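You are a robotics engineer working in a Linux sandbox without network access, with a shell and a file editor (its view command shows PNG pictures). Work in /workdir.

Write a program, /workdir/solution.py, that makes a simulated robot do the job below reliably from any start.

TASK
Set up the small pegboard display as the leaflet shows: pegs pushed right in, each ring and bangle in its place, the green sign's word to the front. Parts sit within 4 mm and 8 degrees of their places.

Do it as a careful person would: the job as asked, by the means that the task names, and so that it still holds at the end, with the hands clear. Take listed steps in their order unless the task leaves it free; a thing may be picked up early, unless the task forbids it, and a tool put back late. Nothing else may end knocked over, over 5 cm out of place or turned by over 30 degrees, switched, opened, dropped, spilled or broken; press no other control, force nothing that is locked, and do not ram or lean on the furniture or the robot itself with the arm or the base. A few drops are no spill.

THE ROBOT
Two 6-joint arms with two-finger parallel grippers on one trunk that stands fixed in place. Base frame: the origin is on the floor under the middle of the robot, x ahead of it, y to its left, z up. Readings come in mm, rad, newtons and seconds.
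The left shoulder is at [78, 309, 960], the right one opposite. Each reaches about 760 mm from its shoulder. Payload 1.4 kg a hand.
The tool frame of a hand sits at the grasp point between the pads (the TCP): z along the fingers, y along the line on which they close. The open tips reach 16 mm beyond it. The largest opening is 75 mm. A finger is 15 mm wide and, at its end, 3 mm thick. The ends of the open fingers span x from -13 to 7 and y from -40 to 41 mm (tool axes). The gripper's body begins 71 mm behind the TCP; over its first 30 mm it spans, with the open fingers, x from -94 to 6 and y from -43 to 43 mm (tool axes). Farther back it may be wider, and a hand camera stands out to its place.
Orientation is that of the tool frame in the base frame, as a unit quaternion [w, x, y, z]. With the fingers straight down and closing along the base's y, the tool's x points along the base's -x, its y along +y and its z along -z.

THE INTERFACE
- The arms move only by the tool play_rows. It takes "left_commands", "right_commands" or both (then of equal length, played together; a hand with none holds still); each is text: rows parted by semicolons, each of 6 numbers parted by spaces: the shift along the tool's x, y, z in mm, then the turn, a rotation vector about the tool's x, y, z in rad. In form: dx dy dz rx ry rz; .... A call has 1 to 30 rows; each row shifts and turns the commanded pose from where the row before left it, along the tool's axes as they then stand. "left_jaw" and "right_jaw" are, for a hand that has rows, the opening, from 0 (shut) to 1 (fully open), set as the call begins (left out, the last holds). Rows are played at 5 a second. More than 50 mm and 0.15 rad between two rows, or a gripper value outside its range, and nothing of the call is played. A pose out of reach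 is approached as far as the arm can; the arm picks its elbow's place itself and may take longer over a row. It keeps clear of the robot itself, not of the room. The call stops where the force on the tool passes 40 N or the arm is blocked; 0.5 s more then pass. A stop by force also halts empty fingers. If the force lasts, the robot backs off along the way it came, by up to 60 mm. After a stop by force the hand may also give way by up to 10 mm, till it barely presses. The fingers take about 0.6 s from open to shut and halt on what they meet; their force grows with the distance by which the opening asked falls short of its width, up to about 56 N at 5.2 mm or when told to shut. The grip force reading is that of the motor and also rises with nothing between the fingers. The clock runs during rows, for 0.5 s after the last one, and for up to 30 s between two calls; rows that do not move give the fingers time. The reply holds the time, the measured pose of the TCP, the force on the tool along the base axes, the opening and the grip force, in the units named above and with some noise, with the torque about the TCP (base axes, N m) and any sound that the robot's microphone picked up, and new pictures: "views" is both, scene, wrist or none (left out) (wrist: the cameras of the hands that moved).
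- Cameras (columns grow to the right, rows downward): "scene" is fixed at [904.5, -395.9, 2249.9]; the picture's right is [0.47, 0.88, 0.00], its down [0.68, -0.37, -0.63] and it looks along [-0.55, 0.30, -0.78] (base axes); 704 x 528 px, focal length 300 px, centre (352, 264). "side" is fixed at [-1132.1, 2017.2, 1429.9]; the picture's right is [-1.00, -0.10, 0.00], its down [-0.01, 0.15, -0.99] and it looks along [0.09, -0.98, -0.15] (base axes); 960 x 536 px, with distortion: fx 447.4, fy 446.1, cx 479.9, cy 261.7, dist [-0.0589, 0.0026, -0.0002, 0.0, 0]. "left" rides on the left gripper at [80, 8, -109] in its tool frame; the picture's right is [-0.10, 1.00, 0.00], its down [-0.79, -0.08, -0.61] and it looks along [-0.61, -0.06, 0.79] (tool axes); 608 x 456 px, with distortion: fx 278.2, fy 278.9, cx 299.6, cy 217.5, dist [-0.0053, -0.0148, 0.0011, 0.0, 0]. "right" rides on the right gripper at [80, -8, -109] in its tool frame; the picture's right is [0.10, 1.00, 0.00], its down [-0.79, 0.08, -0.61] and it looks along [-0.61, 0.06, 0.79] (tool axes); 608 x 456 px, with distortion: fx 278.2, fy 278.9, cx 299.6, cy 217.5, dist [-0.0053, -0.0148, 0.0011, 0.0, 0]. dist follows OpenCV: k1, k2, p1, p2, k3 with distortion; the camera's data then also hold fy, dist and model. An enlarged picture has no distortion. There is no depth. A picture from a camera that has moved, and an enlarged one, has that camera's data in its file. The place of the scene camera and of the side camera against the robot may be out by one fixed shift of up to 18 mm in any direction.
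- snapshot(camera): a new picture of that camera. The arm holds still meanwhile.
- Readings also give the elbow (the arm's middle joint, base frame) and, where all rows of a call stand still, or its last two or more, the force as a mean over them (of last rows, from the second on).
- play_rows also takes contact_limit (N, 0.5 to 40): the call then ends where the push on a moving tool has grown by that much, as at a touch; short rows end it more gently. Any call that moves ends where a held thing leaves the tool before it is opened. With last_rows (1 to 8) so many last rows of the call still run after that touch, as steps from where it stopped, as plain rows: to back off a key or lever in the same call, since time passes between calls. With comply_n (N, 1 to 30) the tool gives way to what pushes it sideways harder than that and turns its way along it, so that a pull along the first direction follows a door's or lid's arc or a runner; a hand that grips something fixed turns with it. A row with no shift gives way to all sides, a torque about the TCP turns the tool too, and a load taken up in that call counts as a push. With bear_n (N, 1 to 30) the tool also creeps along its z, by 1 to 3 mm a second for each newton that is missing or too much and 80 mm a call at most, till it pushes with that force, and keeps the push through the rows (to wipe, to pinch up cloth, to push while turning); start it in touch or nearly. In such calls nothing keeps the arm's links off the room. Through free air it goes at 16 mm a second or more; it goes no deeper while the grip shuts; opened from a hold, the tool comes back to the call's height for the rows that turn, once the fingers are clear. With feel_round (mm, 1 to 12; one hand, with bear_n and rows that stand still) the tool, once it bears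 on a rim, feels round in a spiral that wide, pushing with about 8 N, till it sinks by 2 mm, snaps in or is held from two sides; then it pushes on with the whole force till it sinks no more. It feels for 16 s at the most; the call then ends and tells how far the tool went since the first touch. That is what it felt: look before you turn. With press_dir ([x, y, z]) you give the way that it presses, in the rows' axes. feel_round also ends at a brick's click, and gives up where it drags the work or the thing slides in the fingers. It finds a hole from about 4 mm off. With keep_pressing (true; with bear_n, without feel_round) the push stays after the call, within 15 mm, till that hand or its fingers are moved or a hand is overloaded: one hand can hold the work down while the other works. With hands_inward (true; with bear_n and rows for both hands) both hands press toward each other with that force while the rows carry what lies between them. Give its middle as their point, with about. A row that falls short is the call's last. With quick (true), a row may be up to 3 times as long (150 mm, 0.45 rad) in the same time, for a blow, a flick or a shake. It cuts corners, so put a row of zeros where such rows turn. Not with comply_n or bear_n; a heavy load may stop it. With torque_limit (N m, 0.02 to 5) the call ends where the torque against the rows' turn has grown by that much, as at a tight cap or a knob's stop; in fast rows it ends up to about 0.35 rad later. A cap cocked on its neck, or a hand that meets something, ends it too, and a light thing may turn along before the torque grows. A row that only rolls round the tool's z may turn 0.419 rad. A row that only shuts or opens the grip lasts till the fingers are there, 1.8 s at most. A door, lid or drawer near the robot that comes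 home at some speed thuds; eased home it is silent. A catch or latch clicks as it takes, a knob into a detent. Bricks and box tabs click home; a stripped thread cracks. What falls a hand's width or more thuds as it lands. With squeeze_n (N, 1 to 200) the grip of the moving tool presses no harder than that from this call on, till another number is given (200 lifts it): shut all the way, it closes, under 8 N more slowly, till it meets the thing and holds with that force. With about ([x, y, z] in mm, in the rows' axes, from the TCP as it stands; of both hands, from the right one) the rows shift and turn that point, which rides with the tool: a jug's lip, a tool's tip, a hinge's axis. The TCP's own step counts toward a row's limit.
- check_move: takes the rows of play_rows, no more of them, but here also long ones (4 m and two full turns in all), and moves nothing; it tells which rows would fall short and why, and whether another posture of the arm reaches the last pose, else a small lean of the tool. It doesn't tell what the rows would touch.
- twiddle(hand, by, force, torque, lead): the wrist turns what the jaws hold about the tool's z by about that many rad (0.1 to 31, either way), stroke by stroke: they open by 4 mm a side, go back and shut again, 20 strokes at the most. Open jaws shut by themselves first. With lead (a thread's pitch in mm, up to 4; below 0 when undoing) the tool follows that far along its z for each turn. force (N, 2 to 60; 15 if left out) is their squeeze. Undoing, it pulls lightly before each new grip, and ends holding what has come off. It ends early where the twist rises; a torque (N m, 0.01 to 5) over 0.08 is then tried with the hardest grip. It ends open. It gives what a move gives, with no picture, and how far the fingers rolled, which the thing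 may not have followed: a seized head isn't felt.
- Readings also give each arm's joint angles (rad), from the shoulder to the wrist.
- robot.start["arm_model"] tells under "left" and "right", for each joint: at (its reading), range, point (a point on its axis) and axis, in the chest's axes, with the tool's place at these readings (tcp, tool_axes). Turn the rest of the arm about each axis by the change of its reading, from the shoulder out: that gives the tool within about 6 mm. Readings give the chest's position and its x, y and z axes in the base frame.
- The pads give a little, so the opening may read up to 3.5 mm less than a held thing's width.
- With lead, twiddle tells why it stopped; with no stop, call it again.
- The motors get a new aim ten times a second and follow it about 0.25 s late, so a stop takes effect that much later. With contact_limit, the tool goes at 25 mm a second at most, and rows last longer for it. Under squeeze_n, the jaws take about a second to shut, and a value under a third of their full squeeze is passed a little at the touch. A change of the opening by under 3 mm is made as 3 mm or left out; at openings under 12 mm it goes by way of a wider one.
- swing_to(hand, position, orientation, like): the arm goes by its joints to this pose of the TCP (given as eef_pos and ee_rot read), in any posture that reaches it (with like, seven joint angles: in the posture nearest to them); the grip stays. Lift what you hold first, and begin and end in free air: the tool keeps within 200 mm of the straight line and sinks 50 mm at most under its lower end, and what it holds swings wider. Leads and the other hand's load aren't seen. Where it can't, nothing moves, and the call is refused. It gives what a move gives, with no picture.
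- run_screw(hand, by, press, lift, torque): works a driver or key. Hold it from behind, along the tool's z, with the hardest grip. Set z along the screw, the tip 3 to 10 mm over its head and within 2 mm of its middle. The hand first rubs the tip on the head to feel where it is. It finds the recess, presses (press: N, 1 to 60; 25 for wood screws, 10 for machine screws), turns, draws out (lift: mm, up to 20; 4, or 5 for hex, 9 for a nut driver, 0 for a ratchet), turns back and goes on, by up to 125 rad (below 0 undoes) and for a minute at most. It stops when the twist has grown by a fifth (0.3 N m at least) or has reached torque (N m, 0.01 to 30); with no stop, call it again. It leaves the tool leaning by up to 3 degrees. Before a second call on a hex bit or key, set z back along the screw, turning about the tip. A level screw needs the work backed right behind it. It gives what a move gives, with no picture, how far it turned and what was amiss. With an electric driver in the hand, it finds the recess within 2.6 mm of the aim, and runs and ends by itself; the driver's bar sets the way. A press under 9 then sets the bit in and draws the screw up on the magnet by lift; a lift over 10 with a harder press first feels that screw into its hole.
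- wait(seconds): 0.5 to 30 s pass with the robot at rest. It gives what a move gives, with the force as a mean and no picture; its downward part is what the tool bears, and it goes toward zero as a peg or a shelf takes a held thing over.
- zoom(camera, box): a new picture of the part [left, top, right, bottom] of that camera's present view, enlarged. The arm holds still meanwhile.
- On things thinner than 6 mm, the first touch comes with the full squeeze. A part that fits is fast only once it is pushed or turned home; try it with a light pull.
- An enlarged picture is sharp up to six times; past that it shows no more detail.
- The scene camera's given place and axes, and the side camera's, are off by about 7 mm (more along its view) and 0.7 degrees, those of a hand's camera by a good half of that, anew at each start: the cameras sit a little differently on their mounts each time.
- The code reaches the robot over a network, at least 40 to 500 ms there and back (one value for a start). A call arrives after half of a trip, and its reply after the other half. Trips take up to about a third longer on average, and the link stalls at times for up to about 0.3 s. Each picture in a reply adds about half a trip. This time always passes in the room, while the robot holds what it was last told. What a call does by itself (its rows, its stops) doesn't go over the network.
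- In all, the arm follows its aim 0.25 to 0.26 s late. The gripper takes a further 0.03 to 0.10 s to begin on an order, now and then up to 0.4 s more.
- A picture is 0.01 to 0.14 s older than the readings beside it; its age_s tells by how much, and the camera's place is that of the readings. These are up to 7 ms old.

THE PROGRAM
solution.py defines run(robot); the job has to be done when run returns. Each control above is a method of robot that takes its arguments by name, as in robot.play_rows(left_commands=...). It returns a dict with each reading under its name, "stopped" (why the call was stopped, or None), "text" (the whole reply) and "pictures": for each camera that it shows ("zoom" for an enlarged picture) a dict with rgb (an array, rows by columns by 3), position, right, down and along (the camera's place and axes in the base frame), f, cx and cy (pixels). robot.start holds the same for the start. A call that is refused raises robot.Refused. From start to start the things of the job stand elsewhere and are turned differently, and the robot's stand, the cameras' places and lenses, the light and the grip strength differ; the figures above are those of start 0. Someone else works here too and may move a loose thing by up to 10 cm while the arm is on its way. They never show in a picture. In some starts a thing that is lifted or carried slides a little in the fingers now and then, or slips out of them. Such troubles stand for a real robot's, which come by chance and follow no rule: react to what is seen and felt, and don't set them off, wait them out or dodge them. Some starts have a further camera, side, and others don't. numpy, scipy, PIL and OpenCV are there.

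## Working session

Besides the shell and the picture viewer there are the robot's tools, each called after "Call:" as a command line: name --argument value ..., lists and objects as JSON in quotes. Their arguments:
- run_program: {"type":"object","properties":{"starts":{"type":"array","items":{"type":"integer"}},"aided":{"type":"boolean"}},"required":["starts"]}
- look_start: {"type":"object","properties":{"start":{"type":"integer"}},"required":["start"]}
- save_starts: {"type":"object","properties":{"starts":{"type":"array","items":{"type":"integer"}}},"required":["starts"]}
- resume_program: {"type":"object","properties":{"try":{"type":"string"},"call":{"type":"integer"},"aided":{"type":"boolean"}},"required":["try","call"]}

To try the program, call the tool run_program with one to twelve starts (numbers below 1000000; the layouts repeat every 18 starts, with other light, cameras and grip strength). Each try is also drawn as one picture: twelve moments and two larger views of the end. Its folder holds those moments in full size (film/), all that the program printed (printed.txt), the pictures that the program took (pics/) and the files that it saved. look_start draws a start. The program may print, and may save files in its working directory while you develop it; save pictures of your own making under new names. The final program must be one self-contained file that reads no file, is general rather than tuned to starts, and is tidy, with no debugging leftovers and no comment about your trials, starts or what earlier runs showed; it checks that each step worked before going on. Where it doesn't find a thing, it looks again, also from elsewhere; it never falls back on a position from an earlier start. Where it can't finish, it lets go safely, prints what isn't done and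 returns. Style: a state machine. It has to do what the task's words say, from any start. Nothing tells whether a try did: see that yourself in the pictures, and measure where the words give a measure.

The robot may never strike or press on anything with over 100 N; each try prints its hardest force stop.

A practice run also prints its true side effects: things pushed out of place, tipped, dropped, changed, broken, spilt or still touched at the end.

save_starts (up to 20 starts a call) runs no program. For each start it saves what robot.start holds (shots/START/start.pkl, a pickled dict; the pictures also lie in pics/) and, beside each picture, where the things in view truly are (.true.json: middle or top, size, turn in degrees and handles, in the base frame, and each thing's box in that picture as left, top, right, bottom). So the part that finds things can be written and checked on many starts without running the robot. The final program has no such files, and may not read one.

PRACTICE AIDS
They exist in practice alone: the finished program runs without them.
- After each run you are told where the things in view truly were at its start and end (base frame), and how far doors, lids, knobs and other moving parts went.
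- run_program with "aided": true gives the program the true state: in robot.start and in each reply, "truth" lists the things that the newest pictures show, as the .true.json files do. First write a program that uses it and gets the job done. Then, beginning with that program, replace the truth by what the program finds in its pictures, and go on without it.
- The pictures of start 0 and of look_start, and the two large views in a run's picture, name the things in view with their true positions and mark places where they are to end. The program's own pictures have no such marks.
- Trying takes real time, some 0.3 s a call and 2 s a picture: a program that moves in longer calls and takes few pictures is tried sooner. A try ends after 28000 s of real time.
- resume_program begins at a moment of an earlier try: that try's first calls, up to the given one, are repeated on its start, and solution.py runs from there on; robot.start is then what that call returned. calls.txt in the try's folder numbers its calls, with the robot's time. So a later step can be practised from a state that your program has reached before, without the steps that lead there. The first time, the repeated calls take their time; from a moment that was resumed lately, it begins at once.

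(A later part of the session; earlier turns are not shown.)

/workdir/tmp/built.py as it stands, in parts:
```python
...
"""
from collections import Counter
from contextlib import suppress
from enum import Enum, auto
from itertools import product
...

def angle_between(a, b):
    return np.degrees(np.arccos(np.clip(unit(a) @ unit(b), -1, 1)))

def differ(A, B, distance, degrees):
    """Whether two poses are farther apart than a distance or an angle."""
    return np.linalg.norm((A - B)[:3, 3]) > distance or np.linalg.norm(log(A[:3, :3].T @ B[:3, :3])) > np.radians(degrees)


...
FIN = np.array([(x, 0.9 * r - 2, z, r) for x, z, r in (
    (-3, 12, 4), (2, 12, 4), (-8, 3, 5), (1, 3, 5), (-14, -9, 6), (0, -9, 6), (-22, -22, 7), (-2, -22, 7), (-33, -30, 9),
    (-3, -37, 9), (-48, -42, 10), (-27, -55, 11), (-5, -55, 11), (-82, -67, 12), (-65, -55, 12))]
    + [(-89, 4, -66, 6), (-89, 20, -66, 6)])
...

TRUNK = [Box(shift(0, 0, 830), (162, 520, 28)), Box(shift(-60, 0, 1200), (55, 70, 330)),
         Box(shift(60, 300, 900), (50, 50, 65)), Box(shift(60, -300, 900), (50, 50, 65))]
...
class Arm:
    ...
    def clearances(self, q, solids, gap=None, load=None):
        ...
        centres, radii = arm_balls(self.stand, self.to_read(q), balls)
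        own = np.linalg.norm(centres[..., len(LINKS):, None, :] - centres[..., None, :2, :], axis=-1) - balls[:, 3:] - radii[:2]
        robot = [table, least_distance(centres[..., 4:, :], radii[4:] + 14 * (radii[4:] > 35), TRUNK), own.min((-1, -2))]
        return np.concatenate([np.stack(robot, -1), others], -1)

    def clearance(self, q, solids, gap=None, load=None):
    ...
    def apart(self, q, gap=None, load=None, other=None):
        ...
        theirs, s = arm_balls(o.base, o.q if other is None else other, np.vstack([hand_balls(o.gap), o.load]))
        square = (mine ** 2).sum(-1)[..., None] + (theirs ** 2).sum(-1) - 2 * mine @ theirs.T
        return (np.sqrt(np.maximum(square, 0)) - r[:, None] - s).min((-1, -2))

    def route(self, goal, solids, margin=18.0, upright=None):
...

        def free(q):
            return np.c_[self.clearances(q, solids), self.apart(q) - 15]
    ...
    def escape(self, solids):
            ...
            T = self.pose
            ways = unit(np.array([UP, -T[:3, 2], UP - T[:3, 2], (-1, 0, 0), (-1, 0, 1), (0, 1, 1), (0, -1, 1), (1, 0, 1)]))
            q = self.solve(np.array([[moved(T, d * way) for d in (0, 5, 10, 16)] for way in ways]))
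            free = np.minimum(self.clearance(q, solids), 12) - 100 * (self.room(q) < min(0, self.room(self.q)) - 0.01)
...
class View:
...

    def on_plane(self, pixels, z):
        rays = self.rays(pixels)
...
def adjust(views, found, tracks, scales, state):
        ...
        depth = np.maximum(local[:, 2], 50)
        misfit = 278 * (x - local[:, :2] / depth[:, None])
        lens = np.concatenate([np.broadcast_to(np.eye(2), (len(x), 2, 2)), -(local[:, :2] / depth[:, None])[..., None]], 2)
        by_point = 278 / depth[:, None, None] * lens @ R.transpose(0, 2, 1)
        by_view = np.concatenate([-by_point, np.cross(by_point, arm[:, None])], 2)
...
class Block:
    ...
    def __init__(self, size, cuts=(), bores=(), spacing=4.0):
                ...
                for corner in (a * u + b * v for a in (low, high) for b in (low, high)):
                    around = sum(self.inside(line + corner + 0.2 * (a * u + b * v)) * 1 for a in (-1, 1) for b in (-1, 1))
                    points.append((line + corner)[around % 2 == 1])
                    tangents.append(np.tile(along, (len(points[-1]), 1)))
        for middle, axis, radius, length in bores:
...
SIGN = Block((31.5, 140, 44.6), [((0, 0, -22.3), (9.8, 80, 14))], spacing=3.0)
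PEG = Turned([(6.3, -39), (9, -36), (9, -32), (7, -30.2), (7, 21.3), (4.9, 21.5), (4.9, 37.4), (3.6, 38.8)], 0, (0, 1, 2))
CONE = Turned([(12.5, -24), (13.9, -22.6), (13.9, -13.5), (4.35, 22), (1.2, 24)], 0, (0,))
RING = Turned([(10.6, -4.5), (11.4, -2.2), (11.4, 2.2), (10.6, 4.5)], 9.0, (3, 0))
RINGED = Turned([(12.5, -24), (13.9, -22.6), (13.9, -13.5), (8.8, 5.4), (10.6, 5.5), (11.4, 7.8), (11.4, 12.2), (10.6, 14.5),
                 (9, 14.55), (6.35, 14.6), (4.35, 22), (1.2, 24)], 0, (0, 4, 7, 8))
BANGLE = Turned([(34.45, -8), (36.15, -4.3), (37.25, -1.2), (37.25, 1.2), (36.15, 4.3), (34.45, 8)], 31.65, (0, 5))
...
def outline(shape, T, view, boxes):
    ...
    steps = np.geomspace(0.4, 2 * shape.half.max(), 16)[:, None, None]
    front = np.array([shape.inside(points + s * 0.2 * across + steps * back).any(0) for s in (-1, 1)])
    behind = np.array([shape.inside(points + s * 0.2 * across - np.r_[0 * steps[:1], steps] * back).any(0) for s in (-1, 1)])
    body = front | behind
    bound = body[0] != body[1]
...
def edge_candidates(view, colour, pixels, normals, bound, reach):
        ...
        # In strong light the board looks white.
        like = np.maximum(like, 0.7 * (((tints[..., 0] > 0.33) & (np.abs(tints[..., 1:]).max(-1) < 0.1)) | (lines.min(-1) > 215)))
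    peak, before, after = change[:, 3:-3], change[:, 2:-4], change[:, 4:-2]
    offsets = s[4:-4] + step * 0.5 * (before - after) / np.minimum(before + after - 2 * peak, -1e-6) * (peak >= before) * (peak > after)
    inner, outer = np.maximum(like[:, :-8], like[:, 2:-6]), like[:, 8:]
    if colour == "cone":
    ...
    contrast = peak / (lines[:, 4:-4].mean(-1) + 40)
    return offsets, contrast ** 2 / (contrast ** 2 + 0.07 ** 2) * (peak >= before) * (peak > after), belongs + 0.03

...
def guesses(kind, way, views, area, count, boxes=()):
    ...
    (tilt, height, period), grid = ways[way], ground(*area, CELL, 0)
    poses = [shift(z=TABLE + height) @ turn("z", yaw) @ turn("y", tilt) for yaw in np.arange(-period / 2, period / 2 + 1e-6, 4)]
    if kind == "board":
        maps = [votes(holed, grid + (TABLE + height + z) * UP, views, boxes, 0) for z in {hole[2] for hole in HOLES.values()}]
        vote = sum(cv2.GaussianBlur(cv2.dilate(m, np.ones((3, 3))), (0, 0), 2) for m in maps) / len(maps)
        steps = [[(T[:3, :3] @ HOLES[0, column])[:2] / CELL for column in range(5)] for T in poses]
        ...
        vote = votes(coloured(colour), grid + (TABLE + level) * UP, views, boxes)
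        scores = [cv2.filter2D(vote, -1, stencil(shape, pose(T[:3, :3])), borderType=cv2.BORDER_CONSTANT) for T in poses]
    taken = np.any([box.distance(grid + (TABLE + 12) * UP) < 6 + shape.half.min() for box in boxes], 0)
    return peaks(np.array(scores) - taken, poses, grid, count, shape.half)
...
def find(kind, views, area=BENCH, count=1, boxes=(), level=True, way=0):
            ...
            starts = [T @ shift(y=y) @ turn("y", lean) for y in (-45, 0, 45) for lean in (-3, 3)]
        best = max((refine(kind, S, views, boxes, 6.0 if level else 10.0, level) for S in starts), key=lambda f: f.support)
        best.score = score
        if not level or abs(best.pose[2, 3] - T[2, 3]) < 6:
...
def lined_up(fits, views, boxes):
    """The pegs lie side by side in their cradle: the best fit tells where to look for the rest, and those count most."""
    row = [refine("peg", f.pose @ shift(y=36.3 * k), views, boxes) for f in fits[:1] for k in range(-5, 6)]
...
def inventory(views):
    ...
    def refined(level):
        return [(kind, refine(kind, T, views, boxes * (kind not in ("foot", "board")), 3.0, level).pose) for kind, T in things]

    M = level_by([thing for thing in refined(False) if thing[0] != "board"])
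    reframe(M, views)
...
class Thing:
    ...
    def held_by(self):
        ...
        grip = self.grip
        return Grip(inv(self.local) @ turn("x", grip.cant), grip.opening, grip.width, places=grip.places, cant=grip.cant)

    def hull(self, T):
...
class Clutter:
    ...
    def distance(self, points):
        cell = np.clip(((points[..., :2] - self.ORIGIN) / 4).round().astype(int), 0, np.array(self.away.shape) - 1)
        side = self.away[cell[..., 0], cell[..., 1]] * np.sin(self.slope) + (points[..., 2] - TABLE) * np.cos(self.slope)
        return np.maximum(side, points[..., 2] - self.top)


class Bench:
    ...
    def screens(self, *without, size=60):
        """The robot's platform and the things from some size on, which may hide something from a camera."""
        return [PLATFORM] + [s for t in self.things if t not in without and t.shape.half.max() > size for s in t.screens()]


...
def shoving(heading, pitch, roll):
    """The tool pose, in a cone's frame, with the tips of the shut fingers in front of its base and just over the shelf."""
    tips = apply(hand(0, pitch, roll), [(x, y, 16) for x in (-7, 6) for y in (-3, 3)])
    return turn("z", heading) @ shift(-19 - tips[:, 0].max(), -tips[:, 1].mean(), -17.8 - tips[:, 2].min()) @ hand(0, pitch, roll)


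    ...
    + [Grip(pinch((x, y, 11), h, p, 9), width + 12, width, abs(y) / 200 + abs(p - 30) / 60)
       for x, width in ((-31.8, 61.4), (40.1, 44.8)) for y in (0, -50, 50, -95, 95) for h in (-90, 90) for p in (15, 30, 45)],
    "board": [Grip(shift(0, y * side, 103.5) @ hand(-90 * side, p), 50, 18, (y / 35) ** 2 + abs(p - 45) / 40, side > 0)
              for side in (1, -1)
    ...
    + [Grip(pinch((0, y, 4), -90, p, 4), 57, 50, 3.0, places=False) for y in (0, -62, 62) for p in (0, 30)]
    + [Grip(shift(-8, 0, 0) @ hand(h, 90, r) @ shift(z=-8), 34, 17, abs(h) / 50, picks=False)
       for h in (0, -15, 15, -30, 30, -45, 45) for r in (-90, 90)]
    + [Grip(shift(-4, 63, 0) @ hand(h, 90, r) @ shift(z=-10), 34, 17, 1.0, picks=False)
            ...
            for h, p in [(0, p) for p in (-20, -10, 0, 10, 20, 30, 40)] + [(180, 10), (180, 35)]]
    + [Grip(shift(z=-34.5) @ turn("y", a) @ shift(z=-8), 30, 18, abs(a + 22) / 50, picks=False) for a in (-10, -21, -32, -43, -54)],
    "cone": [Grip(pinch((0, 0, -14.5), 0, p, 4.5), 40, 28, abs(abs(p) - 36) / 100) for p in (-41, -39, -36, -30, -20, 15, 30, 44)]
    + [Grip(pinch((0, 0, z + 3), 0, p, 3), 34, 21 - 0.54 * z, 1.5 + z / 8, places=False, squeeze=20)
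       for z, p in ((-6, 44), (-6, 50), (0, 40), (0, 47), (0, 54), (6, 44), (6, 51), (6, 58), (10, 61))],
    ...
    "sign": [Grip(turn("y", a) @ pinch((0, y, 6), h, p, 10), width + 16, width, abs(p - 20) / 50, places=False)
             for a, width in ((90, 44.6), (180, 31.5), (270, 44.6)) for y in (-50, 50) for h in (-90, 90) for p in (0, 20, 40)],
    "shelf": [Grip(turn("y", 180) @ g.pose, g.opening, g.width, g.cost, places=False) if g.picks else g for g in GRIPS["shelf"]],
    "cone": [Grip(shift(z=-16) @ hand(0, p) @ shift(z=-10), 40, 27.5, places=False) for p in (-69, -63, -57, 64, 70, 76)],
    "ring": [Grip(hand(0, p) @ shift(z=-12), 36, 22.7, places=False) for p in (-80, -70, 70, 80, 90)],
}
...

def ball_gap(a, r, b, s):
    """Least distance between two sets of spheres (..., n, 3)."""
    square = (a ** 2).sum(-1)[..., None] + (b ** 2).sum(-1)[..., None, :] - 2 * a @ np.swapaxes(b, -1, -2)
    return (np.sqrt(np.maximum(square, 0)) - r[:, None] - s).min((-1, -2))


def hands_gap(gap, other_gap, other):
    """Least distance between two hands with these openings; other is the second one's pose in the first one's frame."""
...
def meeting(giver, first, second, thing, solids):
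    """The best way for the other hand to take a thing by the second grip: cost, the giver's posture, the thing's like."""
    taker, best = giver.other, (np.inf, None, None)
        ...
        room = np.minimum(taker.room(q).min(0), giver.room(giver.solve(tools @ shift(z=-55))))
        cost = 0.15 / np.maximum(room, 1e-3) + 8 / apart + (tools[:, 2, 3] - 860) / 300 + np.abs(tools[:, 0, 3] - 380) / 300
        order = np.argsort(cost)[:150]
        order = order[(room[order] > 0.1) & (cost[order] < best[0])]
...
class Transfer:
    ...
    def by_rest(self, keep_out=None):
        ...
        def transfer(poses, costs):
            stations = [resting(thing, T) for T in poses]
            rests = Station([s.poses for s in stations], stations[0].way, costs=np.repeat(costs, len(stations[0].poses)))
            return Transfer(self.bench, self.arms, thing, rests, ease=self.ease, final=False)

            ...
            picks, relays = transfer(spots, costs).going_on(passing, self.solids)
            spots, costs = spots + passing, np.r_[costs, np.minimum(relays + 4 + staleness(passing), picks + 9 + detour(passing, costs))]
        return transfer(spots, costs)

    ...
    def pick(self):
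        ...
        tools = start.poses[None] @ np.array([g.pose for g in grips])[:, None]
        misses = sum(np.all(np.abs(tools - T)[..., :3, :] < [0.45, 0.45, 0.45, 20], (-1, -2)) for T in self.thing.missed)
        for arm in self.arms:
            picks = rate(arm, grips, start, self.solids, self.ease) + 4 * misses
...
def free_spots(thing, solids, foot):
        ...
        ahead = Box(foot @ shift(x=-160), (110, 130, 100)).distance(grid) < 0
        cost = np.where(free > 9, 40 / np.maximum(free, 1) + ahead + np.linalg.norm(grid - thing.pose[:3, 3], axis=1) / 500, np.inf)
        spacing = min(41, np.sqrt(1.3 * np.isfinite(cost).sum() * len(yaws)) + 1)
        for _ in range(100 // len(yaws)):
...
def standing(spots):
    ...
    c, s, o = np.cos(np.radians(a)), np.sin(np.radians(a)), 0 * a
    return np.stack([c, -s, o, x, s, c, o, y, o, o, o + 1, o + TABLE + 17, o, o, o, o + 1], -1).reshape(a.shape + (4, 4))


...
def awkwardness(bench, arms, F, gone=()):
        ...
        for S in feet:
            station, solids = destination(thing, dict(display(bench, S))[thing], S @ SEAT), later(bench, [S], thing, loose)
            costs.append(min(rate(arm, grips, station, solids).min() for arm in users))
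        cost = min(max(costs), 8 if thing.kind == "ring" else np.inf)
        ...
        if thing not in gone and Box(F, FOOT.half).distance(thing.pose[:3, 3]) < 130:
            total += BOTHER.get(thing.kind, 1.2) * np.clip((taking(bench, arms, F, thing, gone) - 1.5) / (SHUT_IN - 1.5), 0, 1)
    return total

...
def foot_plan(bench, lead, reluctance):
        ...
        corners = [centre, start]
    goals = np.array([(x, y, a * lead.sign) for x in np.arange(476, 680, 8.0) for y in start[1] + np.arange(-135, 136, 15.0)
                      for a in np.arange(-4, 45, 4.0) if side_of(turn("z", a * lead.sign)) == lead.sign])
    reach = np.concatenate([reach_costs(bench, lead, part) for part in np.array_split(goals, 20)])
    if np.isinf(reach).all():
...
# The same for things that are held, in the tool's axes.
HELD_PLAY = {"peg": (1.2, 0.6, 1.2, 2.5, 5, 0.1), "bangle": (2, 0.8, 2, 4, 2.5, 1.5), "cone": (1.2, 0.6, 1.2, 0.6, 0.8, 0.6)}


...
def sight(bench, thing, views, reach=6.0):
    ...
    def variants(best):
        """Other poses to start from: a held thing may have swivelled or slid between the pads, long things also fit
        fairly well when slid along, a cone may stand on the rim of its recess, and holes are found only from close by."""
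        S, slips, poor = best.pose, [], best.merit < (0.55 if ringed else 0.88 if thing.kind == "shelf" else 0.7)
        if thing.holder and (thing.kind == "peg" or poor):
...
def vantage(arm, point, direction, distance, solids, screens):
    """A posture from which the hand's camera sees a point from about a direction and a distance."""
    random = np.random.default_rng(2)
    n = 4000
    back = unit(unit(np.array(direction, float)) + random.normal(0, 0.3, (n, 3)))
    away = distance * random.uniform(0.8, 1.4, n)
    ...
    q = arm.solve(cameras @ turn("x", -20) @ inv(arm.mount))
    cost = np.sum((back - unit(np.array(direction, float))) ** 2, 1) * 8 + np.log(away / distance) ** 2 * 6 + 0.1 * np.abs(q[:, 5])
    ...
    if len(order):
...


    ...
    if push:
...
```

```bash
cd /workdir/tmp; rm -rf dev_pre; cp -r ../dev dev_pre; cat > e1.py <<'EOF'
from ed import *
cut('core.py','def angle_between','def differ','')
cut('cal.py','    def on_plane','    def free','')
sub('core.py',
'''    return np.linalg.norm((A - B)[:3, 3]) > distance or np.linalg.norm(log(A[:3, :3].T @ B[:3, :3])) > np.radians(degrees)
''','''    angle = np.linalg.norm(log(A[:3, :3].T @ B[:3, :3]))
    return np.linalg.norm((A - B)[:3, 3]) > distance or angle > np.radians(degrees)
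''',
'''(-2, -22, 7), (-33, -30, 9),
    (-3, -37, 9),''','''(-2, -22, 7),
    (-33, -30, 9), (-3, -37, 9),''',
'''        own = np.linalg.norm(centres[..., len(LINKS):, None, :] - centres[..., None, :2, :], axis=-1) - balls[:, 3:] - radii[:2]
        robot = [table, least_distance(centres[..., 4:, :], radii[4:] + 14 * (radii[4:] > 35), TRUNK), own.min((-1, -2))]
        return np.concatenate([np.stack(robot, -1), others], -1)
''','''        trunk = least_distance(centres[..., 4:, :], radii[4:] + 14 * (radii[4:] > 35), TRUNK)
        own = ball_gap(centres[..., len(LINKS):, :], balls[:, 3], centres[..., :2, :], radii[:2])
        return np.concatenate([np.stack([table, trunk, own], -1), others], -1)
''',
'''        square = (mine ** 2).sum(-1)[..., None] + (theirs ** 2).sum(-1) - 2 * mine @ theirs.T
        return (np.sqrt(np.maximum(square, 0)) - r[:, None] - s).min((-1, -2))
''','''        return ball_gap(mine, r, theirs, s)
''',
'''TRUNK = [Box''','''def ball_gap(a, r, b, s):
    """Least distance between two sets of spheres (..., n, 3)."""
    square = (a ** 2).sum(-1)[..., None] + (b ** 2).sum(-1)[..., None, :] - 2 * a @ np.swapaxes(b, -1, -2)
    return (np.sqrt(np.maximum(square, 0)) - r[:, None] - s).min((-1, -2))


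TRUNK = [Box''',
'''            ways = unit(np.array([UP, -T[:3, 2], UP - T[:3, 2], (-1, 0, 0), (-1, 0, 1), (0, 1, 1), (0, -1, 1), (1, 0, 1)]))
''','''            back = -T[:3, 2]
            ways = unit(np.array([UP, back, UP + back, (-1, 0, 0), (-1, 0, 1), (0, 1, 1), (0, -1, 1), (1, 0, 1)]))
''')
cut('plan.py','def ball_gap','def hands_gap','')
sub('cal.py',
'''        misfit = 278 * (x - local[:, :2] / depth[:, None])
        lens = np.concatenate([np.broadcast_to(np.eye(2), (len(x), 2, 2)), -(local[:, :2] / depth[:, None])[..., None]], 2)
''','''        expected = local[:, :2] / depth[:, None]
        misfit = 278 * (x - expected)
        lens = np.concatenate([np.broadcast_to(np.eye(2), (len(x), 2, 2)), -expected[..., None]], 2)
''')
sub('see.py',
'''                    around = sum(self.inside(line + corner + 0.2 * (a * u + b * v)) * 1 for a in (-1, 1) for b in (-1, 1))
                    points.append((line + corner)[around % 2 == 1])
''','''                    quarters = [self.inside(line + corner + 0.2 * (a * u + b * v)) for a in (-1, 1) for b in (-1, 1)]
                    points.append((line + corner)[np.sum(quarters, 0) % 2 == 1])
''',
'''(4.9, 37.4), (3.6, 38.8)], 0, (0, 1, 2))''','''(4.9, 37.4), (3.6, 38.8)],
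             0, (0, 1, 2))''',
'''(11.4, 12.2), (10.6, 14.5),
                 (9, 14.55),''','''(11.4, 12.2),
                 (10.6, 14.5), (9, 14.55),''',
'''    front = np.array([shape.inside(points + s * 0.2 * across + steps * back).any(0) for s in (-1, 1)])
    behind = np.array([shape.inside(points + s * 0.2 * across - np.r_[0 * steps[:1], steps] * back).any(0) for s in (-1, 1)])
''','''    front, behind = (np.array([shape.inside(points + s * 0.2 * across + depths * back).any(0) for s in (-1, 1)])
                     for depths in (steps, -np.r_[0 * steps[:1], steps]))
''',
'''        like = np.maximum(like, 0.7 * (((tints[..., 0] > 0.33) & (np.abs(tints[..., 1:]).max(-1) < 0.1)) | (lines.min(-1) > 215)))
''','''        white = (tints[..., 0] > 0.33) & (np.abs(tints[..., 1:]).max(-1) < 0.1)
        like = np.maximum(like, 0.7 * (white | (lines.min(-1) > 215)))
''',
'''    offsets = s[4:-4] + step * 0.5 * (before - after) / np.minimum(before + after - 2 * peak, -1e-6) * (peak >= before) * (peak > after)
''','''    crest = (peak >= before) & (peak > after)
    offsets = s[4:-4] + step * 0.5 * (before - after) / np.minimum(before + after - 2 * peak, -1e-6) * crest
''',
'''(contrast ** 2 + 0.07 ** 2) * (peak >= before) * (peak > after), belongs''','''(contrast ** 2 + 0.07 ** 2) * crest, belongs''')
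sub('find.py',
'''    poses = [shift(z=TABLE + height) @ turn("z", yaw) @ turn("y", tilt) for yaw in np.arange(-period / 2, period / 2 + 1e-6, 4)]
''','''    yaws = np.arange(-period / 2, period / 2 + 1e-6, 4)
    poses = [shift(z=TABLE + height) @ turn("z", yaw) @ turn("y", tilt) for yaw in yaws]
''',
'''        maps = [votes(holed, grid + (TABLE + height + z) * UP, views, boxes, 0) for z in {hole[2] for hole in HOLES.values()}]
''','''        levels = {TABLE + height + hole[2] for hole in HOLES.values()}
        maps = [votes(holed, grid + level * UP, views, boxes, 0) for level in levels]
''',
'''        scores = [cv2.filter2D(vote, -1, stencil(shape, pose(T[:3, :3])), borderType=cv2.BORDER_CONSTANT) for T in poses]
''','''        stencils = [stencil(shape, pose(T[:3, :3])) for T in poses]
        scores = [cv2.filter2D(vote, -1, weights, borderType=cv2.BORDER_CONSTANT) for weights in stencils]
''',
'''        best = max((refine(kind, S, views, boxes, 6.0 if level else 10.0, level) for S in starts), key=lambda f: f.support)
''','''        reach = 6.0 if level else 10.0
        best = max((refine(kind, S, views, boxes, reach, level) for S in starts), key=lambda f: f.support)
''',
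'''"""The pegs lie side by side in their cradle: the best fit tells where to look for the rest, and those count most."""''',
'''"""The pegs lie side by side in their cradle: the best fit tells where to look for the rest, which count most."""''',
'''        return [(kind, refine(kind, T, views, boxes * (kind not in ("foot", "board")), 3.0, level).pose) for kind, T in things]
''','''        return [(kind, refine(kind, T, views, boxes * (kind not in ("foot", "board")), 3.0, level).pose)
                for kind, T in things]
''')
sub('plan.py',
'''        return Grip(inv(self.local) @ turn("x", grip.cant), grip.opening, grip.width, places=grip.places, cant=grip.cant)
''','''        T = inv(self.local) @ turn("x", grip.cant)
        return Grip(T, grip.opening, grip.width, places=grip.places, cant=grip.cant)
''',
'''        side = self.away[cell[..., 0], cell[..., 1]] * np.sin(self.slope) + (points[..., 2] - TABLE) * np.cos(self.slope)
        return np.maximum(side, points[..., 2] - self.top)
''','''        away, z = self.away[cell[..., 0], cell[..., 1]], points[..., 2]
        return np.maximum(away * np.sin(self.slope) + (z - TABLE) * np.cos(self.slope), z - self.top)
''',
'''        return [PLATFORM] + [s for t in self.things if t not in without and t.shape.half.max() > size for s in t.screens()]
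''','''        large = [t for t in self.things if t not in without and t.shape.half.max() > size]
        return [PLATFORM] + [s for t in large for s in t.screens()]
''',
'''"""The tool pose, in a cone's frame, with the tips of the shut fingers in front of its base and just over the shelf."""''',
'''"""The tool pose, in a cone's frame, with the shut finger tips in front of its base and just over the shelf."""''',
'''    return turn("z", heading) @ shift(-19 - tips[:, 0].max(), -tips[:, 1].mean(), -17.8 - tips[:, 2].min()) @ hand(0, pitch, roll)
''','''    place = shift(-19 - tips[:, 0].max(), -tips[:, 1].mean(), -17.8 - tips[:, 2].min())
    return turn("z", heading) @ place @ hand(0, pitch, roll)
''',
'''(40.1, 44.8)) for y in (0, -50, 50, -95, 95) for h in (-90, 90) for p in (15, 30, 45)],''',
'''(40.1, 44.8)) for y in (0, -50, 50, -95, 95)
       for h in (-90, 90) for p in (15, 30, 45)],''',
'''picks=False) for a in (-10, -21, -32, -43, -54)],''','''picks=False)
       for a in (-10, -21, -32, -43, -54)],''',
'''abs(abs(p) - 36) / 100) for p in''','''abs(abs(p) - 36) / 100)
             for p in''',
'''(270, 44.6)) for y in (-50, 50) for h''','''(270, 44.6))
             for y in (-50, 50) for h''',
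'''if g.picks else g for g in GRIPS["shelf"]],''','''if g.picks else g
              for g in GRIPS["shelf"]],''',
'''40, 27.5, places=False) for p in''','''40, 27.5, places=False)
             for p in''',
'''"""The best way for the other hand to take a thing by the second grip: cost, the giver's posture, the thing's like."""''',
'''"""How the other hand best takes a thing by the second grip: cost, the giver's posture, the thing's like."""''',
'''        cost = 0.15 / np.maximum(room, 1e-3) + 8 / apart + (tools[:, 2, 3] - 860) / 300 + np.abs(tools[:, 0, 3] - 380) / 300
''','''        cost = 0.15 / np.maximum(room, 1e-3) + 8 / apart + (tools[:, 2, 3] - 860 + np.abs(tools[:, 0, 3] - 380)) / 300
''',
'''            rests = Station([s.poses for s in stations], stations[0].way, costs=np.repeat(costs, len(stations[0].poses)))
''','''            costs = np.repeat(costs, len(stations[0].poses))
            rests = Station([s.poses for s in stations], stations[0].way, costs=costs)
''',
'''            spots, costs = spots + passing, np.r_[costs, np.minimum(relays + 4 + staleness(passing), picks + 9 + detour(passing, costs))]
''','''            relays = np.minimum(relays + 4 + staleness(passing), picks + 9 + detour(passing, costs))
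            spots, costs = spots + passing, np.r_[costs, relays]
''',
'''        misses = sum(np.all(np.abs(tools - T)[..., :3, :] < [0.45, 0.45, 0.45, 20], (-1, -2)) for T in self.thing.missed)
''','''        alike = [0.45, 0.45, 0.45, 20]
        misses = sum(np.all(np.abs(tools - T)[..., :3, :] < alike, (-1, -2)) for T in self.thing.missed)
''',
'''        cost = np.where(free > 9, 40 / np.maximum(free, 1) + ahead + np.linalg.norm(grid - thing.pose[:3, 3], axis=1) / 500, np.inf)
''','''        far = np.linalg.norm(grid - thing.pose[:3, 3], axis=1) / 500
        cost = np.where(free > 9, 40 / np.maximum(free, 1) + ahead + far, np.inf)
''',
'''    return np.stack([c, -s, o, x, s, c, o, y, o, o, o + 1, o + TABLE + 17, o, o, o, o + 1], -1).reshape(a.shape + (4, 4))
''','''    entries = [c, -s, o, x, s, c, o, y, o, o, o + 1, o + TABLE + 17, o, o, o, o + 1]
    return np.stack(entries, -1).reshape(a.shape + (4, 4))
''',
'''            station, solids = destination(thing, dict(display(bench, S))[thing], S @ SEAT), later(bench, [S], thing, loose)
''','''            station = destination(thing, dict(display(bench, S))[thing], S @ SEAT)
            solids = later(bench, [S], thing, loose)
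''',
'''            total += BOTHER.get(thing.kind, 1.2) * np.clip((taking(bench, arms, F, thing, gone) - 1.5) / (SHUT_IN - 1.5), 0, 1)
''','''            shut_in = np.clip((taking(bench, arms, F, thing, gone) - 1.5) / (SHUT_IN - 1.5), 0, 1)
            total += BOTHER.get(thing.kind, 1.2) * shut_in
''',
'''    goals = np.array([(x, y, a * lead.sign) for x in np.arange(476, 680, 8.0) for y in start[1] + np.arange(-135, 136, 15.0)
                      for a in np.arange(-4, 45, 4.0) if side_of(turn("z", a * lead.sign)) == lead.sign])
''','''    yaws = [a for a in lead.sign * np.arange(-4, 45, 4.0) if side_of(turn("z", a)) == lead.sign]
    goals = np.array(list(product(np.arange(476, 680, 8.0), start[1] + np.arange(-135, 136, 15.0), yaws)))
''',
'from collections import Counter\n','from collections import Counter\nfrom itertools import product\n')
sub('act.py',
'''2.5, 1.5), "cone": (1.2''','''2.5, 1.5),
             "cone": (1.2''',
'''        """Other poses to start from: a held thing may have swivelled or slid between the pads, long things also fit
        fairly well when slid along, a cone may stand on the rim of its recess, and holes are found only from close by."""
''','''        """Other poses to start from.

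        A held thing may have swivelled or slid between the pads, long things also fit fairly well when slid along,
        a cone may stand on the rim of its recess, and holes are found only from close by."""
''',
'''    cost = np.sum((back - unit(np.array(direction, float))) ** 2, 1) * 8 + np.log(away / distance) ** 2 * 6 + 0.1 * np.abs(q[:, 5])
''','''    cost = np.sum((back - direction) ** 2, 1) * 8 + np.log(away / distance) ** 2 * 6 + 0.1 * np.abs(q[:, 5])
''',
'''    random = np.random.default_rng(2)
    n = 4000
    back = unit(unit(np.array(direction, float)) + random''','''    random, n, direction = np.random.default_rng(2), 4000, unit(np.array(direction, float))
    back = unit(direction + random''',
'''    return place @ pose(p=np.add(vertex, shift_by)) @ turn("x", about_x) @ turn("y", about_y) @ pose(p=-vertex) @ inv(thing.local)
''','''    tilt = turn("x", about_x) @ turn("y", about_y)
    return place @ pose(p=np.add(vertex, shift_by)) @ tilt @ pose(p=-vertex) @ inv(thing.local)
''',
'''(14, 3, 0), (15, 2, 0), (17, 1, 0), (22''','''(14, 3, 0),
                 (15, 2, 0), (17, 1, 0), (22''',
'''            wiggle(arm, tip(), at(start), at(end), place()[:3, :2].T, 3.3 + 0.3 * attempt + stalls, 0.9 * (attempt + stalls))
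''','''            sway, phase = 3.3 + 0.3 * attempt + stalls, 0.9 * (attempt + stalls)
            wiggle(arm, tip(), at(start), at(end), place()[:3, :2].T, sway, phase)
''',
'''        if all(arm.settle(moved(goal, height * UP), middle, 0.8, 30.0, np.diag([1, 1, 0.6]), tries) > limit for _ in range(2)):
''','''        if all(arm.settle(moved(goal, height * UP), middle, 0.8, 30.0, weights, tries) > limit for _ in range(2)):
''',
'''    goal, middle = place @ inv(thing.local), thing.local[:3, 3]
''','''    goal, middle, weights = place @ inv(thing.local), thing.local[:3, 3], np.diag([1, 1, 0.6])
''')
sub('job.py',
'''"""Whether a peg stands proud, or a cone is due to be pushed back from where it has crept on the sloping shelf."""''',
'''"""Whether a peg stands proud, or a cone is due to be pushed back up the slope of the shelf."""''',
'''        self.corners, self.course, self.aside, self.prepared, self.inspected, self.slides = None, [], None, False, False, 0
''','''        self.corners, self.course, self.aside, self.slides = None, [], None, 0
        self.prepared = self.inspected = False
''',
'''            shows = (track if hover else sight)(self.bench, thing, [picture(viewer, around(thing, 40 if hover else 15))])
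''','''            view = picture(viewer, around(thing, 40 if hover else 15))
            shows = (track if hover else sight)(self.bench, thing, [view])
''',
'''"""Brings the camera of an empty hand to see a point from about a direction, or else another; returns that arm."""''',
'''"""Brings an empty hand's camera to see a point from about a direction, or else another; returns that arm."""''',
'''"""Brings the other hand's camera to face the board or the sign at T, which an arm's own camera sees only edge-on."""''',
'''"""Brings the other hand's camera to face the board or the sign at T, which an arm's own sees only edge-on."""''',
'''"""Measures a thing near its place and the thing that it goes on, both in one picture; tells whether it shows."""''',
'''"""Measures a thing near its place and what it goes on, both in one picture; tells whether it shows."""''',
'''        while self.corners and np.all(np.abs(spot_gap(here, self.corners[0])) < np.array([5, 7, 2]) * (1 + self.slides / 10)):
''','''        near_enough = np.array([5, 7, 2]) * (1 + self.slides / 10)
        while self.corners and np.all(np.abs(spot_gap(here, self.corners[0])) < near_enough):
''',
'''        blocking = [s for s in self.steps[1:] if len(self.course) > 2 and gaps(s.thing.solids())[0] < (4 if s.picks else 8)]
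''','''        blocking = [s for s in self.steps[1:]
                    if len(self.course) > 2 and gaps(s.thing.solids())[0] < (4 if s.picks else 8)]
''',
'''        bench, thing, plan = self.bench, self.step.thing, self.transfer(min(self.troubles[self.step] / 2 + detours / 3, 1))
''','''        bench, thing = self.bench, self.step.thing
        plan = self.transfer(min(self.troubles[self.step] / 2 + detours / 3, 1))
''',
'''            axes = goal.place[:3, :3].T
            arm.settle(moved(goal.place @ inv(sign.local), UP), sign.local[:3, 3], 0.7, 40.0, axes * [[0.3], [1], [0.3]], 6)
''','''            weights = goal.place[:3, :3].T * [[0.3], [1], [0.3]]
            arm.settle(moved(goal.place @ inv(sign.local), UP), sign.local[:3, 3], 0.7, 40.0, weights, 6)
''',
'''        step.allowance = np.clip(step.allowance - 0.6 * (inv(step.host.pose) @ step.thing.pose - step.local)[:3, 3], -3, 3)
''','''        off = (inv(step.host.pose) @ step.thing.pose - step.local)[:3, 3]
        step.allowance = np.clip(step.allowance - 0.6 * off, -3, 3)
''',
'''        self.missing = next((t for t in bench.riders(thing)[1:] if thing.carrier is None and not track(bench, t, views)), None)
''','''        riders = bench.riders(thing)[1:] if thing.carrier is None else []
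        self.missing = next((t for t in riders if not track(bench, t, views)), None)
''')
EOF
python e1.py; python build.py built.py; python lint.py built.py; grep -n "angle_between\|on_plane" ../dev/*.py; cat d1.txt d2.txt
```

```text
unused local edges {'eye'}
unused attrs []
3280 lines; >130: []
>120: 0
undefined set()
```

```bash
sleep 570; cd /workdir/tmp; cat d1.txt d2.txt
```

```text
L18 (PREPARE 16s) ~shelf:l2[398,268] ~sign:l3[678,366] slide[523,105,36] board:l2 q1.5 shelf:r11 > cone:r6 {3.3}[454,-12] {3.3} cone:l3 {3.3} q1.5 cone:r8 {4.3}[356,212] ring:r8 q1 cone:l1 q1.5 {2.6} ring:r8[356,212] {2.6} ring:l0 q1.5 orange:r2 teal:r0 pink:r0 purple:r10 sign:l3 q1.3 [583, 253] 121s 206MB
L19 (PREPARE 20s) slide[506,76,16] board:l2 q1.3 shelf:r11 > cone:r7 {2.6}[300,240] {2.6} cone:l2 {2.6} q1.8 {2.4} cone:r2 {2.4} q1.1 {2.1} ring:r7[328,128] {2.1} ring:l0 q1.7 {2} ring:r0 q1.1 orange:r7 teal:r8 pink:l3 purple:l4 sign:l3 q1.1 [529, 235] 131s 221MB
L20 (PREPARE 18s) slide[509,-27,23] board:l2 q1.2 shelf:r6 > {3.5} cone:r2 {3.5} q1.4 cone:r6 {4.1}[244,184] ring:r7 q1.2 cone:l0 q1.3 {2.4} ring:r0 q1.3 orange:l3 teal:r0 pink:l4 purple:r0 sign:l4 q1.2 [518, 229] 102s 221MB
L21 (PREPARE 17s) ~cone:r12[328,156] slide[606,154,32] board:l3 q1.1 shelf:l10 > {3} cone:l1 {3} q1.5 cone:r7 {3}[356,198] {3} cone:l1 {3} q1.2 {2.3} ring:r8[342,142] {2.3} ring:l0 q1.3 {2.5} ring:r7[328,128] {2.4} ring:l0 q1 orange:r8 teal:r2 pink:r2 purple:r0 sign:l14 q1.1 [583, 247] 130s 233MB
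L22 (PREPARE 15s) ~shelf:l2[594,338] ~sign:l2[356,184] slide[522,43,24] board:l2 q1.3 shelf:l10 > cone:r7 {4}[342,114] {4} cone:l3 {4} q1.4 cone:r7 {3.6}[426,2] {3.6} cone:l2 {3.6}[594,226] {3.6} cone:l1 {3.6} q1.3 {3.3} ring:r0 q1 {3.1} ring:r8[342,114] {3.3} ring:l2[594,198] {3.3} ring:l0 q1.2 orange:r7 teal:r9 pink:r0 purple:r2[453,-137] purple:l4 sign:l3 q1 [632, 271] 137s 233MB
L27 (PREPARE 18s) slide[500,-29,8] board:l3 q1.2 shelf:r7 > cone:r7 {2.7}[342,156] {2.7} cone:l2 {2.7} q1.6 {2.5} cone:r2 {2.5} q1.6 {2.1} ring:r0 q1.3 {2.1} ring:r7[314,128] {2.1} ring:l0 q1.3 orange:r7 teal:r9 pink:r0 purple:r2[355,-179] purple:l3 sign:l4 q1.1 [546, 241] 121s 206MB
L30 (PREPARE 19s) ~sign:l3[412,-180] ~cone:r6 (PICK 16s)[370,156] ~cone:r6[524,-166] slide[569,102,136] slide[551,102,35] board:l2 q1.3 shelf:l10 > {3} cone:l0 {3} q1.6 cone:r6 {2.7}[328,170] {2.7} cone:l0 {2.7} q1.4 {2.3} ring:r8[328,156] {2.3} ring:l0 q1.4 {2.2} ring:r9[328,156] {2.2} ring:l0 q1.2 orange:r7 teal:r8 pink:l3 purple:r3 sign:l4 q1.4 [634, 262] 190s 253MB
L29 (PREPARE 21s) slide[479,-3,12] board:l2 q1.3 shelf:l2[258,240] shelf:r11 > cone:r6 {2.7}[230,184] {2.7} cone:l2 {2.7} q1.7 {2.3} cone:r2 {2.3} q1.6 {2.1} ring:r0 q1.2 {1.9} ring:r7[230,156] {1.9} ring:l0 q1.3 orange:r0 teal:r0 pink:l3 purple:l4 sign:l4 q1.3 [544, 241] 126s 253MB
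L31 (PREPARE 18s) ~cone:l10[314,408] slide[541,99,33] board:l2 q1.4 shelf:l10 > {3} cone:l1 {3} q1.7 cone:r7 {2.7}[342,240] {2.7} cone:l0 {2.7} q1.4 {2.3} ring:r9[314,226] {2.4} ring:l0 q1.4 {2.2} ring:r9[342,240] {2.2} ring:l0 q1.3 orange:r7 teal:r8 pink:r1 purple:r3 sign:l3 q1.2 [569, 247] 125s 253MB
```

```bash
sleep 575
```

```text
(no output)
```

```bash
sleep 400; cd /workdir/tmp; tail -n +4 d1.txt; tail -n +4 d2.txt; pgrep -f dry.py
```

```text
L21 (PREPARE 17s) ~cone:r12[328,156] slide[606,154,32] board:l3 q1.1 shelf:l10 > {3} cone:l1 {3} q1.5 cone:r7 {3}[356,198] {3} cone:l1 {3} q1.2 {2.3} ring:r8[342,142] {2.3} ring:l0 q1.3 {2.5} ring:r7[328,128] {2.4} ring:l0 q1 orange:r8 teal:r2 pink:r2 purple:r0 sign:l14 q1.1 [583, 247] 130s 233MB
L22 (PREPARE 15s) ~shelf:l2[594,338] ~sign:l2[356,184] slide[522,43,24] board:l2 q1.3 shelf:l10 > cone:r7 {4}[342,114] {4} cone:l3 {4} q1.4 cone:r7 {3.6}[426,2] {3.6} cone:l2 {3.6}[594,226] {3.6} cone:l1 {3.6} q1.3 {3.3} ring:r0 q1 {3.1} ring:r8[342,114] {3.3} ring:l2[594,198] {3.3} ring:l0 q1.2 orange:r7 teal:r9 pink:r0 purple:r2[453,-137] purple:l4 sign:l3 q1 [632, 271] 137s 233MB
L23 (PREPARE 17s) slide[540,10,16] board:l3 q1.2 shelf:l10 > cone:r7 {3}[328,156] {3} cone:l1 {3} q1.5 cone:r6 {2.8}[328,170] {2.8} cone:l1 {2.8} q1.3 {2.3} ring:r7[314,142] {2.3} ring:l0 q1.2 {2.4} ring:r8[328,170] {2.4} ring:l0 q1 orange:r2 teal:r8 pink:r0 purple:r0 sign:l4 q0.9 [567, 247] 109s 237MB
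L24 (PREPARE 16s) slide[496,75,17] board:l2 q1.4 shelf:l0[314,58] shelf:r6 > cone:r6 {2.6}[328,170] {2.6} cone:l2 {2.6} q1.9 {2.4} cone:r2 {2.4} q1.2 {2.1} ring:l0 q1.8 {2} ring:r0 q1.2 orange:r1 teal:r7 pink:l2 purple:l4 sign:l3 q1.3 [511, 233] 111s 237MB
L25 ~cone:l6[328,86] slide[501,-45,12] board:l3 q1.2 shelf:l6 > {3} cone:l0 {3} q1.5 cone:r6 {2.9}[258,156] {2.9} cone:l1 {2.9} q1.3 {2.3} ring:r0 q1.3 {2.4} ring:r7[258,156] {2.4} ring:l0 q1 orange:r0 teal:r0 pink:l3 purple:r6[258,-208] purple:l3 sign:l4 q1.1 [572, 247] 136s 272MB
L26 (PREPARE 18s) ~cone:l10 (PICK 15s)[244,310] ~cone:r7 (PICK 16s)[594,-208] slide[530,78,27] board:l2 q1.3 shelf:l6 > {3} cone:l1 {3} q1.6 cone:r6 {2.6}[244,184] {2.6} cone:l1 {2.6} q1.4 {2.3} ring:r7[244,170] {2.2} ring:l0 q1.4 {2.2} ring:r8[244,170] {2.1} ring:l0 q1.2 orange:l2 teal:r8 pink:l3 purple:l4 sign:l22 q1.1 [585, 253] 176s 272MB
L31 (PREPARE 18s) ~cone:l10[314,408] slide[541,99,33] board:l2 q1.4 shelf:l10 > {3} cone:l1 {3} q1.7 cone:r7 {2.7}[342,240] {2.7} cone:l0 {2.7} q1.4 {2.3} ring:r9[314,226] {2.4} ring:l0 q1.4 {2.2} ring:r9[342,240] {2.2} ring:l0 q1.3 orange:r7 teal:r8 pink:r1 purple:r3 sign:l3 q1.2 [569, 247] 125s 253MB
L32 (PREPARE 21s) slide[555,45,32] board:l2 q1.2 peg:l4[328,-40] shelf:l6 > cone:l7 {3.8}[328,436] {3.8} cone:l1 {3.8} q1.5 cone:l6 {4.5}[370,310] ring:r8[384,16] ring:l7 q2.4 cone:l0 q1.3 {2.6} ring:r8[286,184] {2.6} ring:l0 q1.7 orange:l3 teal:r8 pink:l3 purple:l4 sign:l4 q1.2 [574, 252] 113s 253MB
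L33 (PREPARE 16s) slide[524,8,15] board:l3 q1.2 shelf:l5 > cone:r7 {2.6}[258,254] {2.6} cone:l2 {2.6} q1.5 cone:r6 {2.5}[230,156] {2.5} cone:l1 {2.5} q1.4 {2} ring:r0 q1 {2.1} ring:r7[258,156] {2.1} ring:l0 q1.3 orange:r7 teal:r0 pink:l3 purple:r6 sign:l4 q1.1 [551, 241] 125s 253MB
L34 (PREPARE 18s) ~cone:l6 (PICK 17s)[440,44] slide[607,92,24] board:l16 q1.2 
   TROUBLE CARRY peg: the peg cannot be set down @['carry'] 
   TROUBLE CARRY peg: the peg cannot be set down @['carry'] shelf:l6 > {2.9} cone:l2 {2.9} q1.4 cone:r7 {2.9}[328,170] {2.9} cone:l1 {2.9} q1.3 {2.3} ring:r8[328,170] {2.3} ring:l0 q1.3 {2.4} ring:r8[328,170] {2.4} ring:l0 q1.1 orange:r8 teal:r8 pink:l3 purple:l4 sign:l2[538,296] sign:l14 q0.9 [593, 255] 145s 309MB
L35 ~shelf:l2[426,198] ~sign:l3[636,324] slide[567,13,28] board:l3 q1.2 shelf:l10 > cone:r6 {4.1}[384,114] ring:r8 q1.5 cone:l1 q1.3 cone:r9 {inf}[384,114] ring:r10 q1.8 cone:l0 q1.1 orange:r2 teal:r0 pink:r3 purple:r10 sign:l4 q1.1 [565, 247] 96s 309MB
L48 (PREPARE 17s) ~sign:l2[622,478] ~cone:r6 (PICK 15s)[426,30] ~cone:r7[398,226] ~cone:r6[524,-166] slide[573,105,133] slide[521,87,33] board:l2 q1.5 shelf:l6 > {3} cone:l1 {3} q1.6 cone:r7 {2.7}[342,212] {2.7} cone:l0 {2.7} q1.6 {2.3} ring:r7[328,156] {2.2} ring:l0 q1.4 {2.2} ring:r9[328,198] {2.2} ring:l0 q1.3 orange:r7 teal:r8 pink:l3 purple:r9 sign:l3 q1.3 [650, 268] 197s 309MB
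```

```bash
cd /workdir/tmp; export OMP_NUM_THREADS=1 OPENBLAS_NUM_THREADS=1; cat > d12.py <<'EOF'
import sys
sys.argv=sys.argv[:1]
exec(open('dry.py').read())
import plan
d,state=pickle.load(open('dry34.pkl','rb'))
j=J.__new__(J); j.__dict__.update(d); J.me=j
np.set_printoptions(precision=2,suppress=True,linewidth=200)
th=j.step.thing; arm=th.holder; print(j.steps.index(j.step),arm.name,th.grip.pose[:3,3],th.grip.places,th.grip.picks,th.grip.cost,spot_of(j.bench.foot.pose))
print((inv(th.local))[:3]-th.grip.pose[:3])
def show():
  for e in (0.7,0.95,1.2):
    p=j.transfer(e); print(e,'placing',p.placing(arm,[th.held_by()]).min(),p.placing(arm,[th.grip]).min(),'all',p.placing(arm,GRIPS['peg']).min(1),p.placing(arm.other,GRIPS['peg']).min(1))
show()
P=core.PALM; core.PALM=np.delete(P,range(12,21),0); print('without edge'); show()
p=j.transfer(0.7); r=p.by_rest(None); print(r.placing(arm,[th.held_by()]).min(), r.placing(arm,[th.grip]).min())
EOF
timeout 500 python d12.py
```

```text
1 right [  4.24   0.   -41.28] True False 0.2 [592.7   97.97  25.01]
[[ 0.01  0.01  0.02 -0.44]
 [ 0.   -0.    0.02  0.02]
 [-0.02 -0.02  0.01 -0.78]]
0.7 placing inf 2.3882014860845375 all [ inf  inf  inf  inf  inf  inf  inf  inf  inf 2.96 2.39 2.39 2.65 3.99] [ inf  inf  inf  inf  inf  inf  inf  inf  inf  inf  inf  inf 2.15 1.77]
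0.95 placing inf 2.1641368141000408 all [ inf  inf  inf  inf  inf  inf  inf  inf  inf 2.66 2.13 2.16 2.46 3.53] [ inf  inf  inf  inf  inf  inf  inf  inf  inf  inf  inf  inf 2.04 1.74]
1.2 placing 2.965252743525955 1.9903791362387666 all [ inf  inf  inf  inf  inf  inf  inf  inf  inf 2.43 1.92 1.99 2.3  3.2 ] [ inf  inf  inf  inf  inf  inf  inf  inf  inf  inf  inf  inf 1.94 1.7 ]
without edge
0.7 placing inf 2.3882014860845375 all [ inf  inf  inf  inf  inf  inf  inf  inf  inf 2.96 2.39 2.39 2.65 3.99] [ inf  inf  inf  inf  inf  inf  inf  inf  inf  inf  inf  inf 2.15 1.77]
0.95 placing inf 2.1641368141000408 all [ inf  inf  inf  inf  inf  inf  inf  inf  inf 2.66 2.13 2.16 2.46 3.53] [ inf  inf  inf  inf  inf  inf  inf  inf  inf  inf  inf  inf 2.04 1.74]
1.2 placing 2.965252743525955 1.9903791362387666 all [ inf  inf  inf  inf  inf  inf  inf  inf  inf 2.43 1.92 1.99 2.3  3.2 ] [ inf  inf  inf  inf  inf  inf  inf  inf  inf  inf  inf  inf 1.94 1.7 ]
inf inf
```

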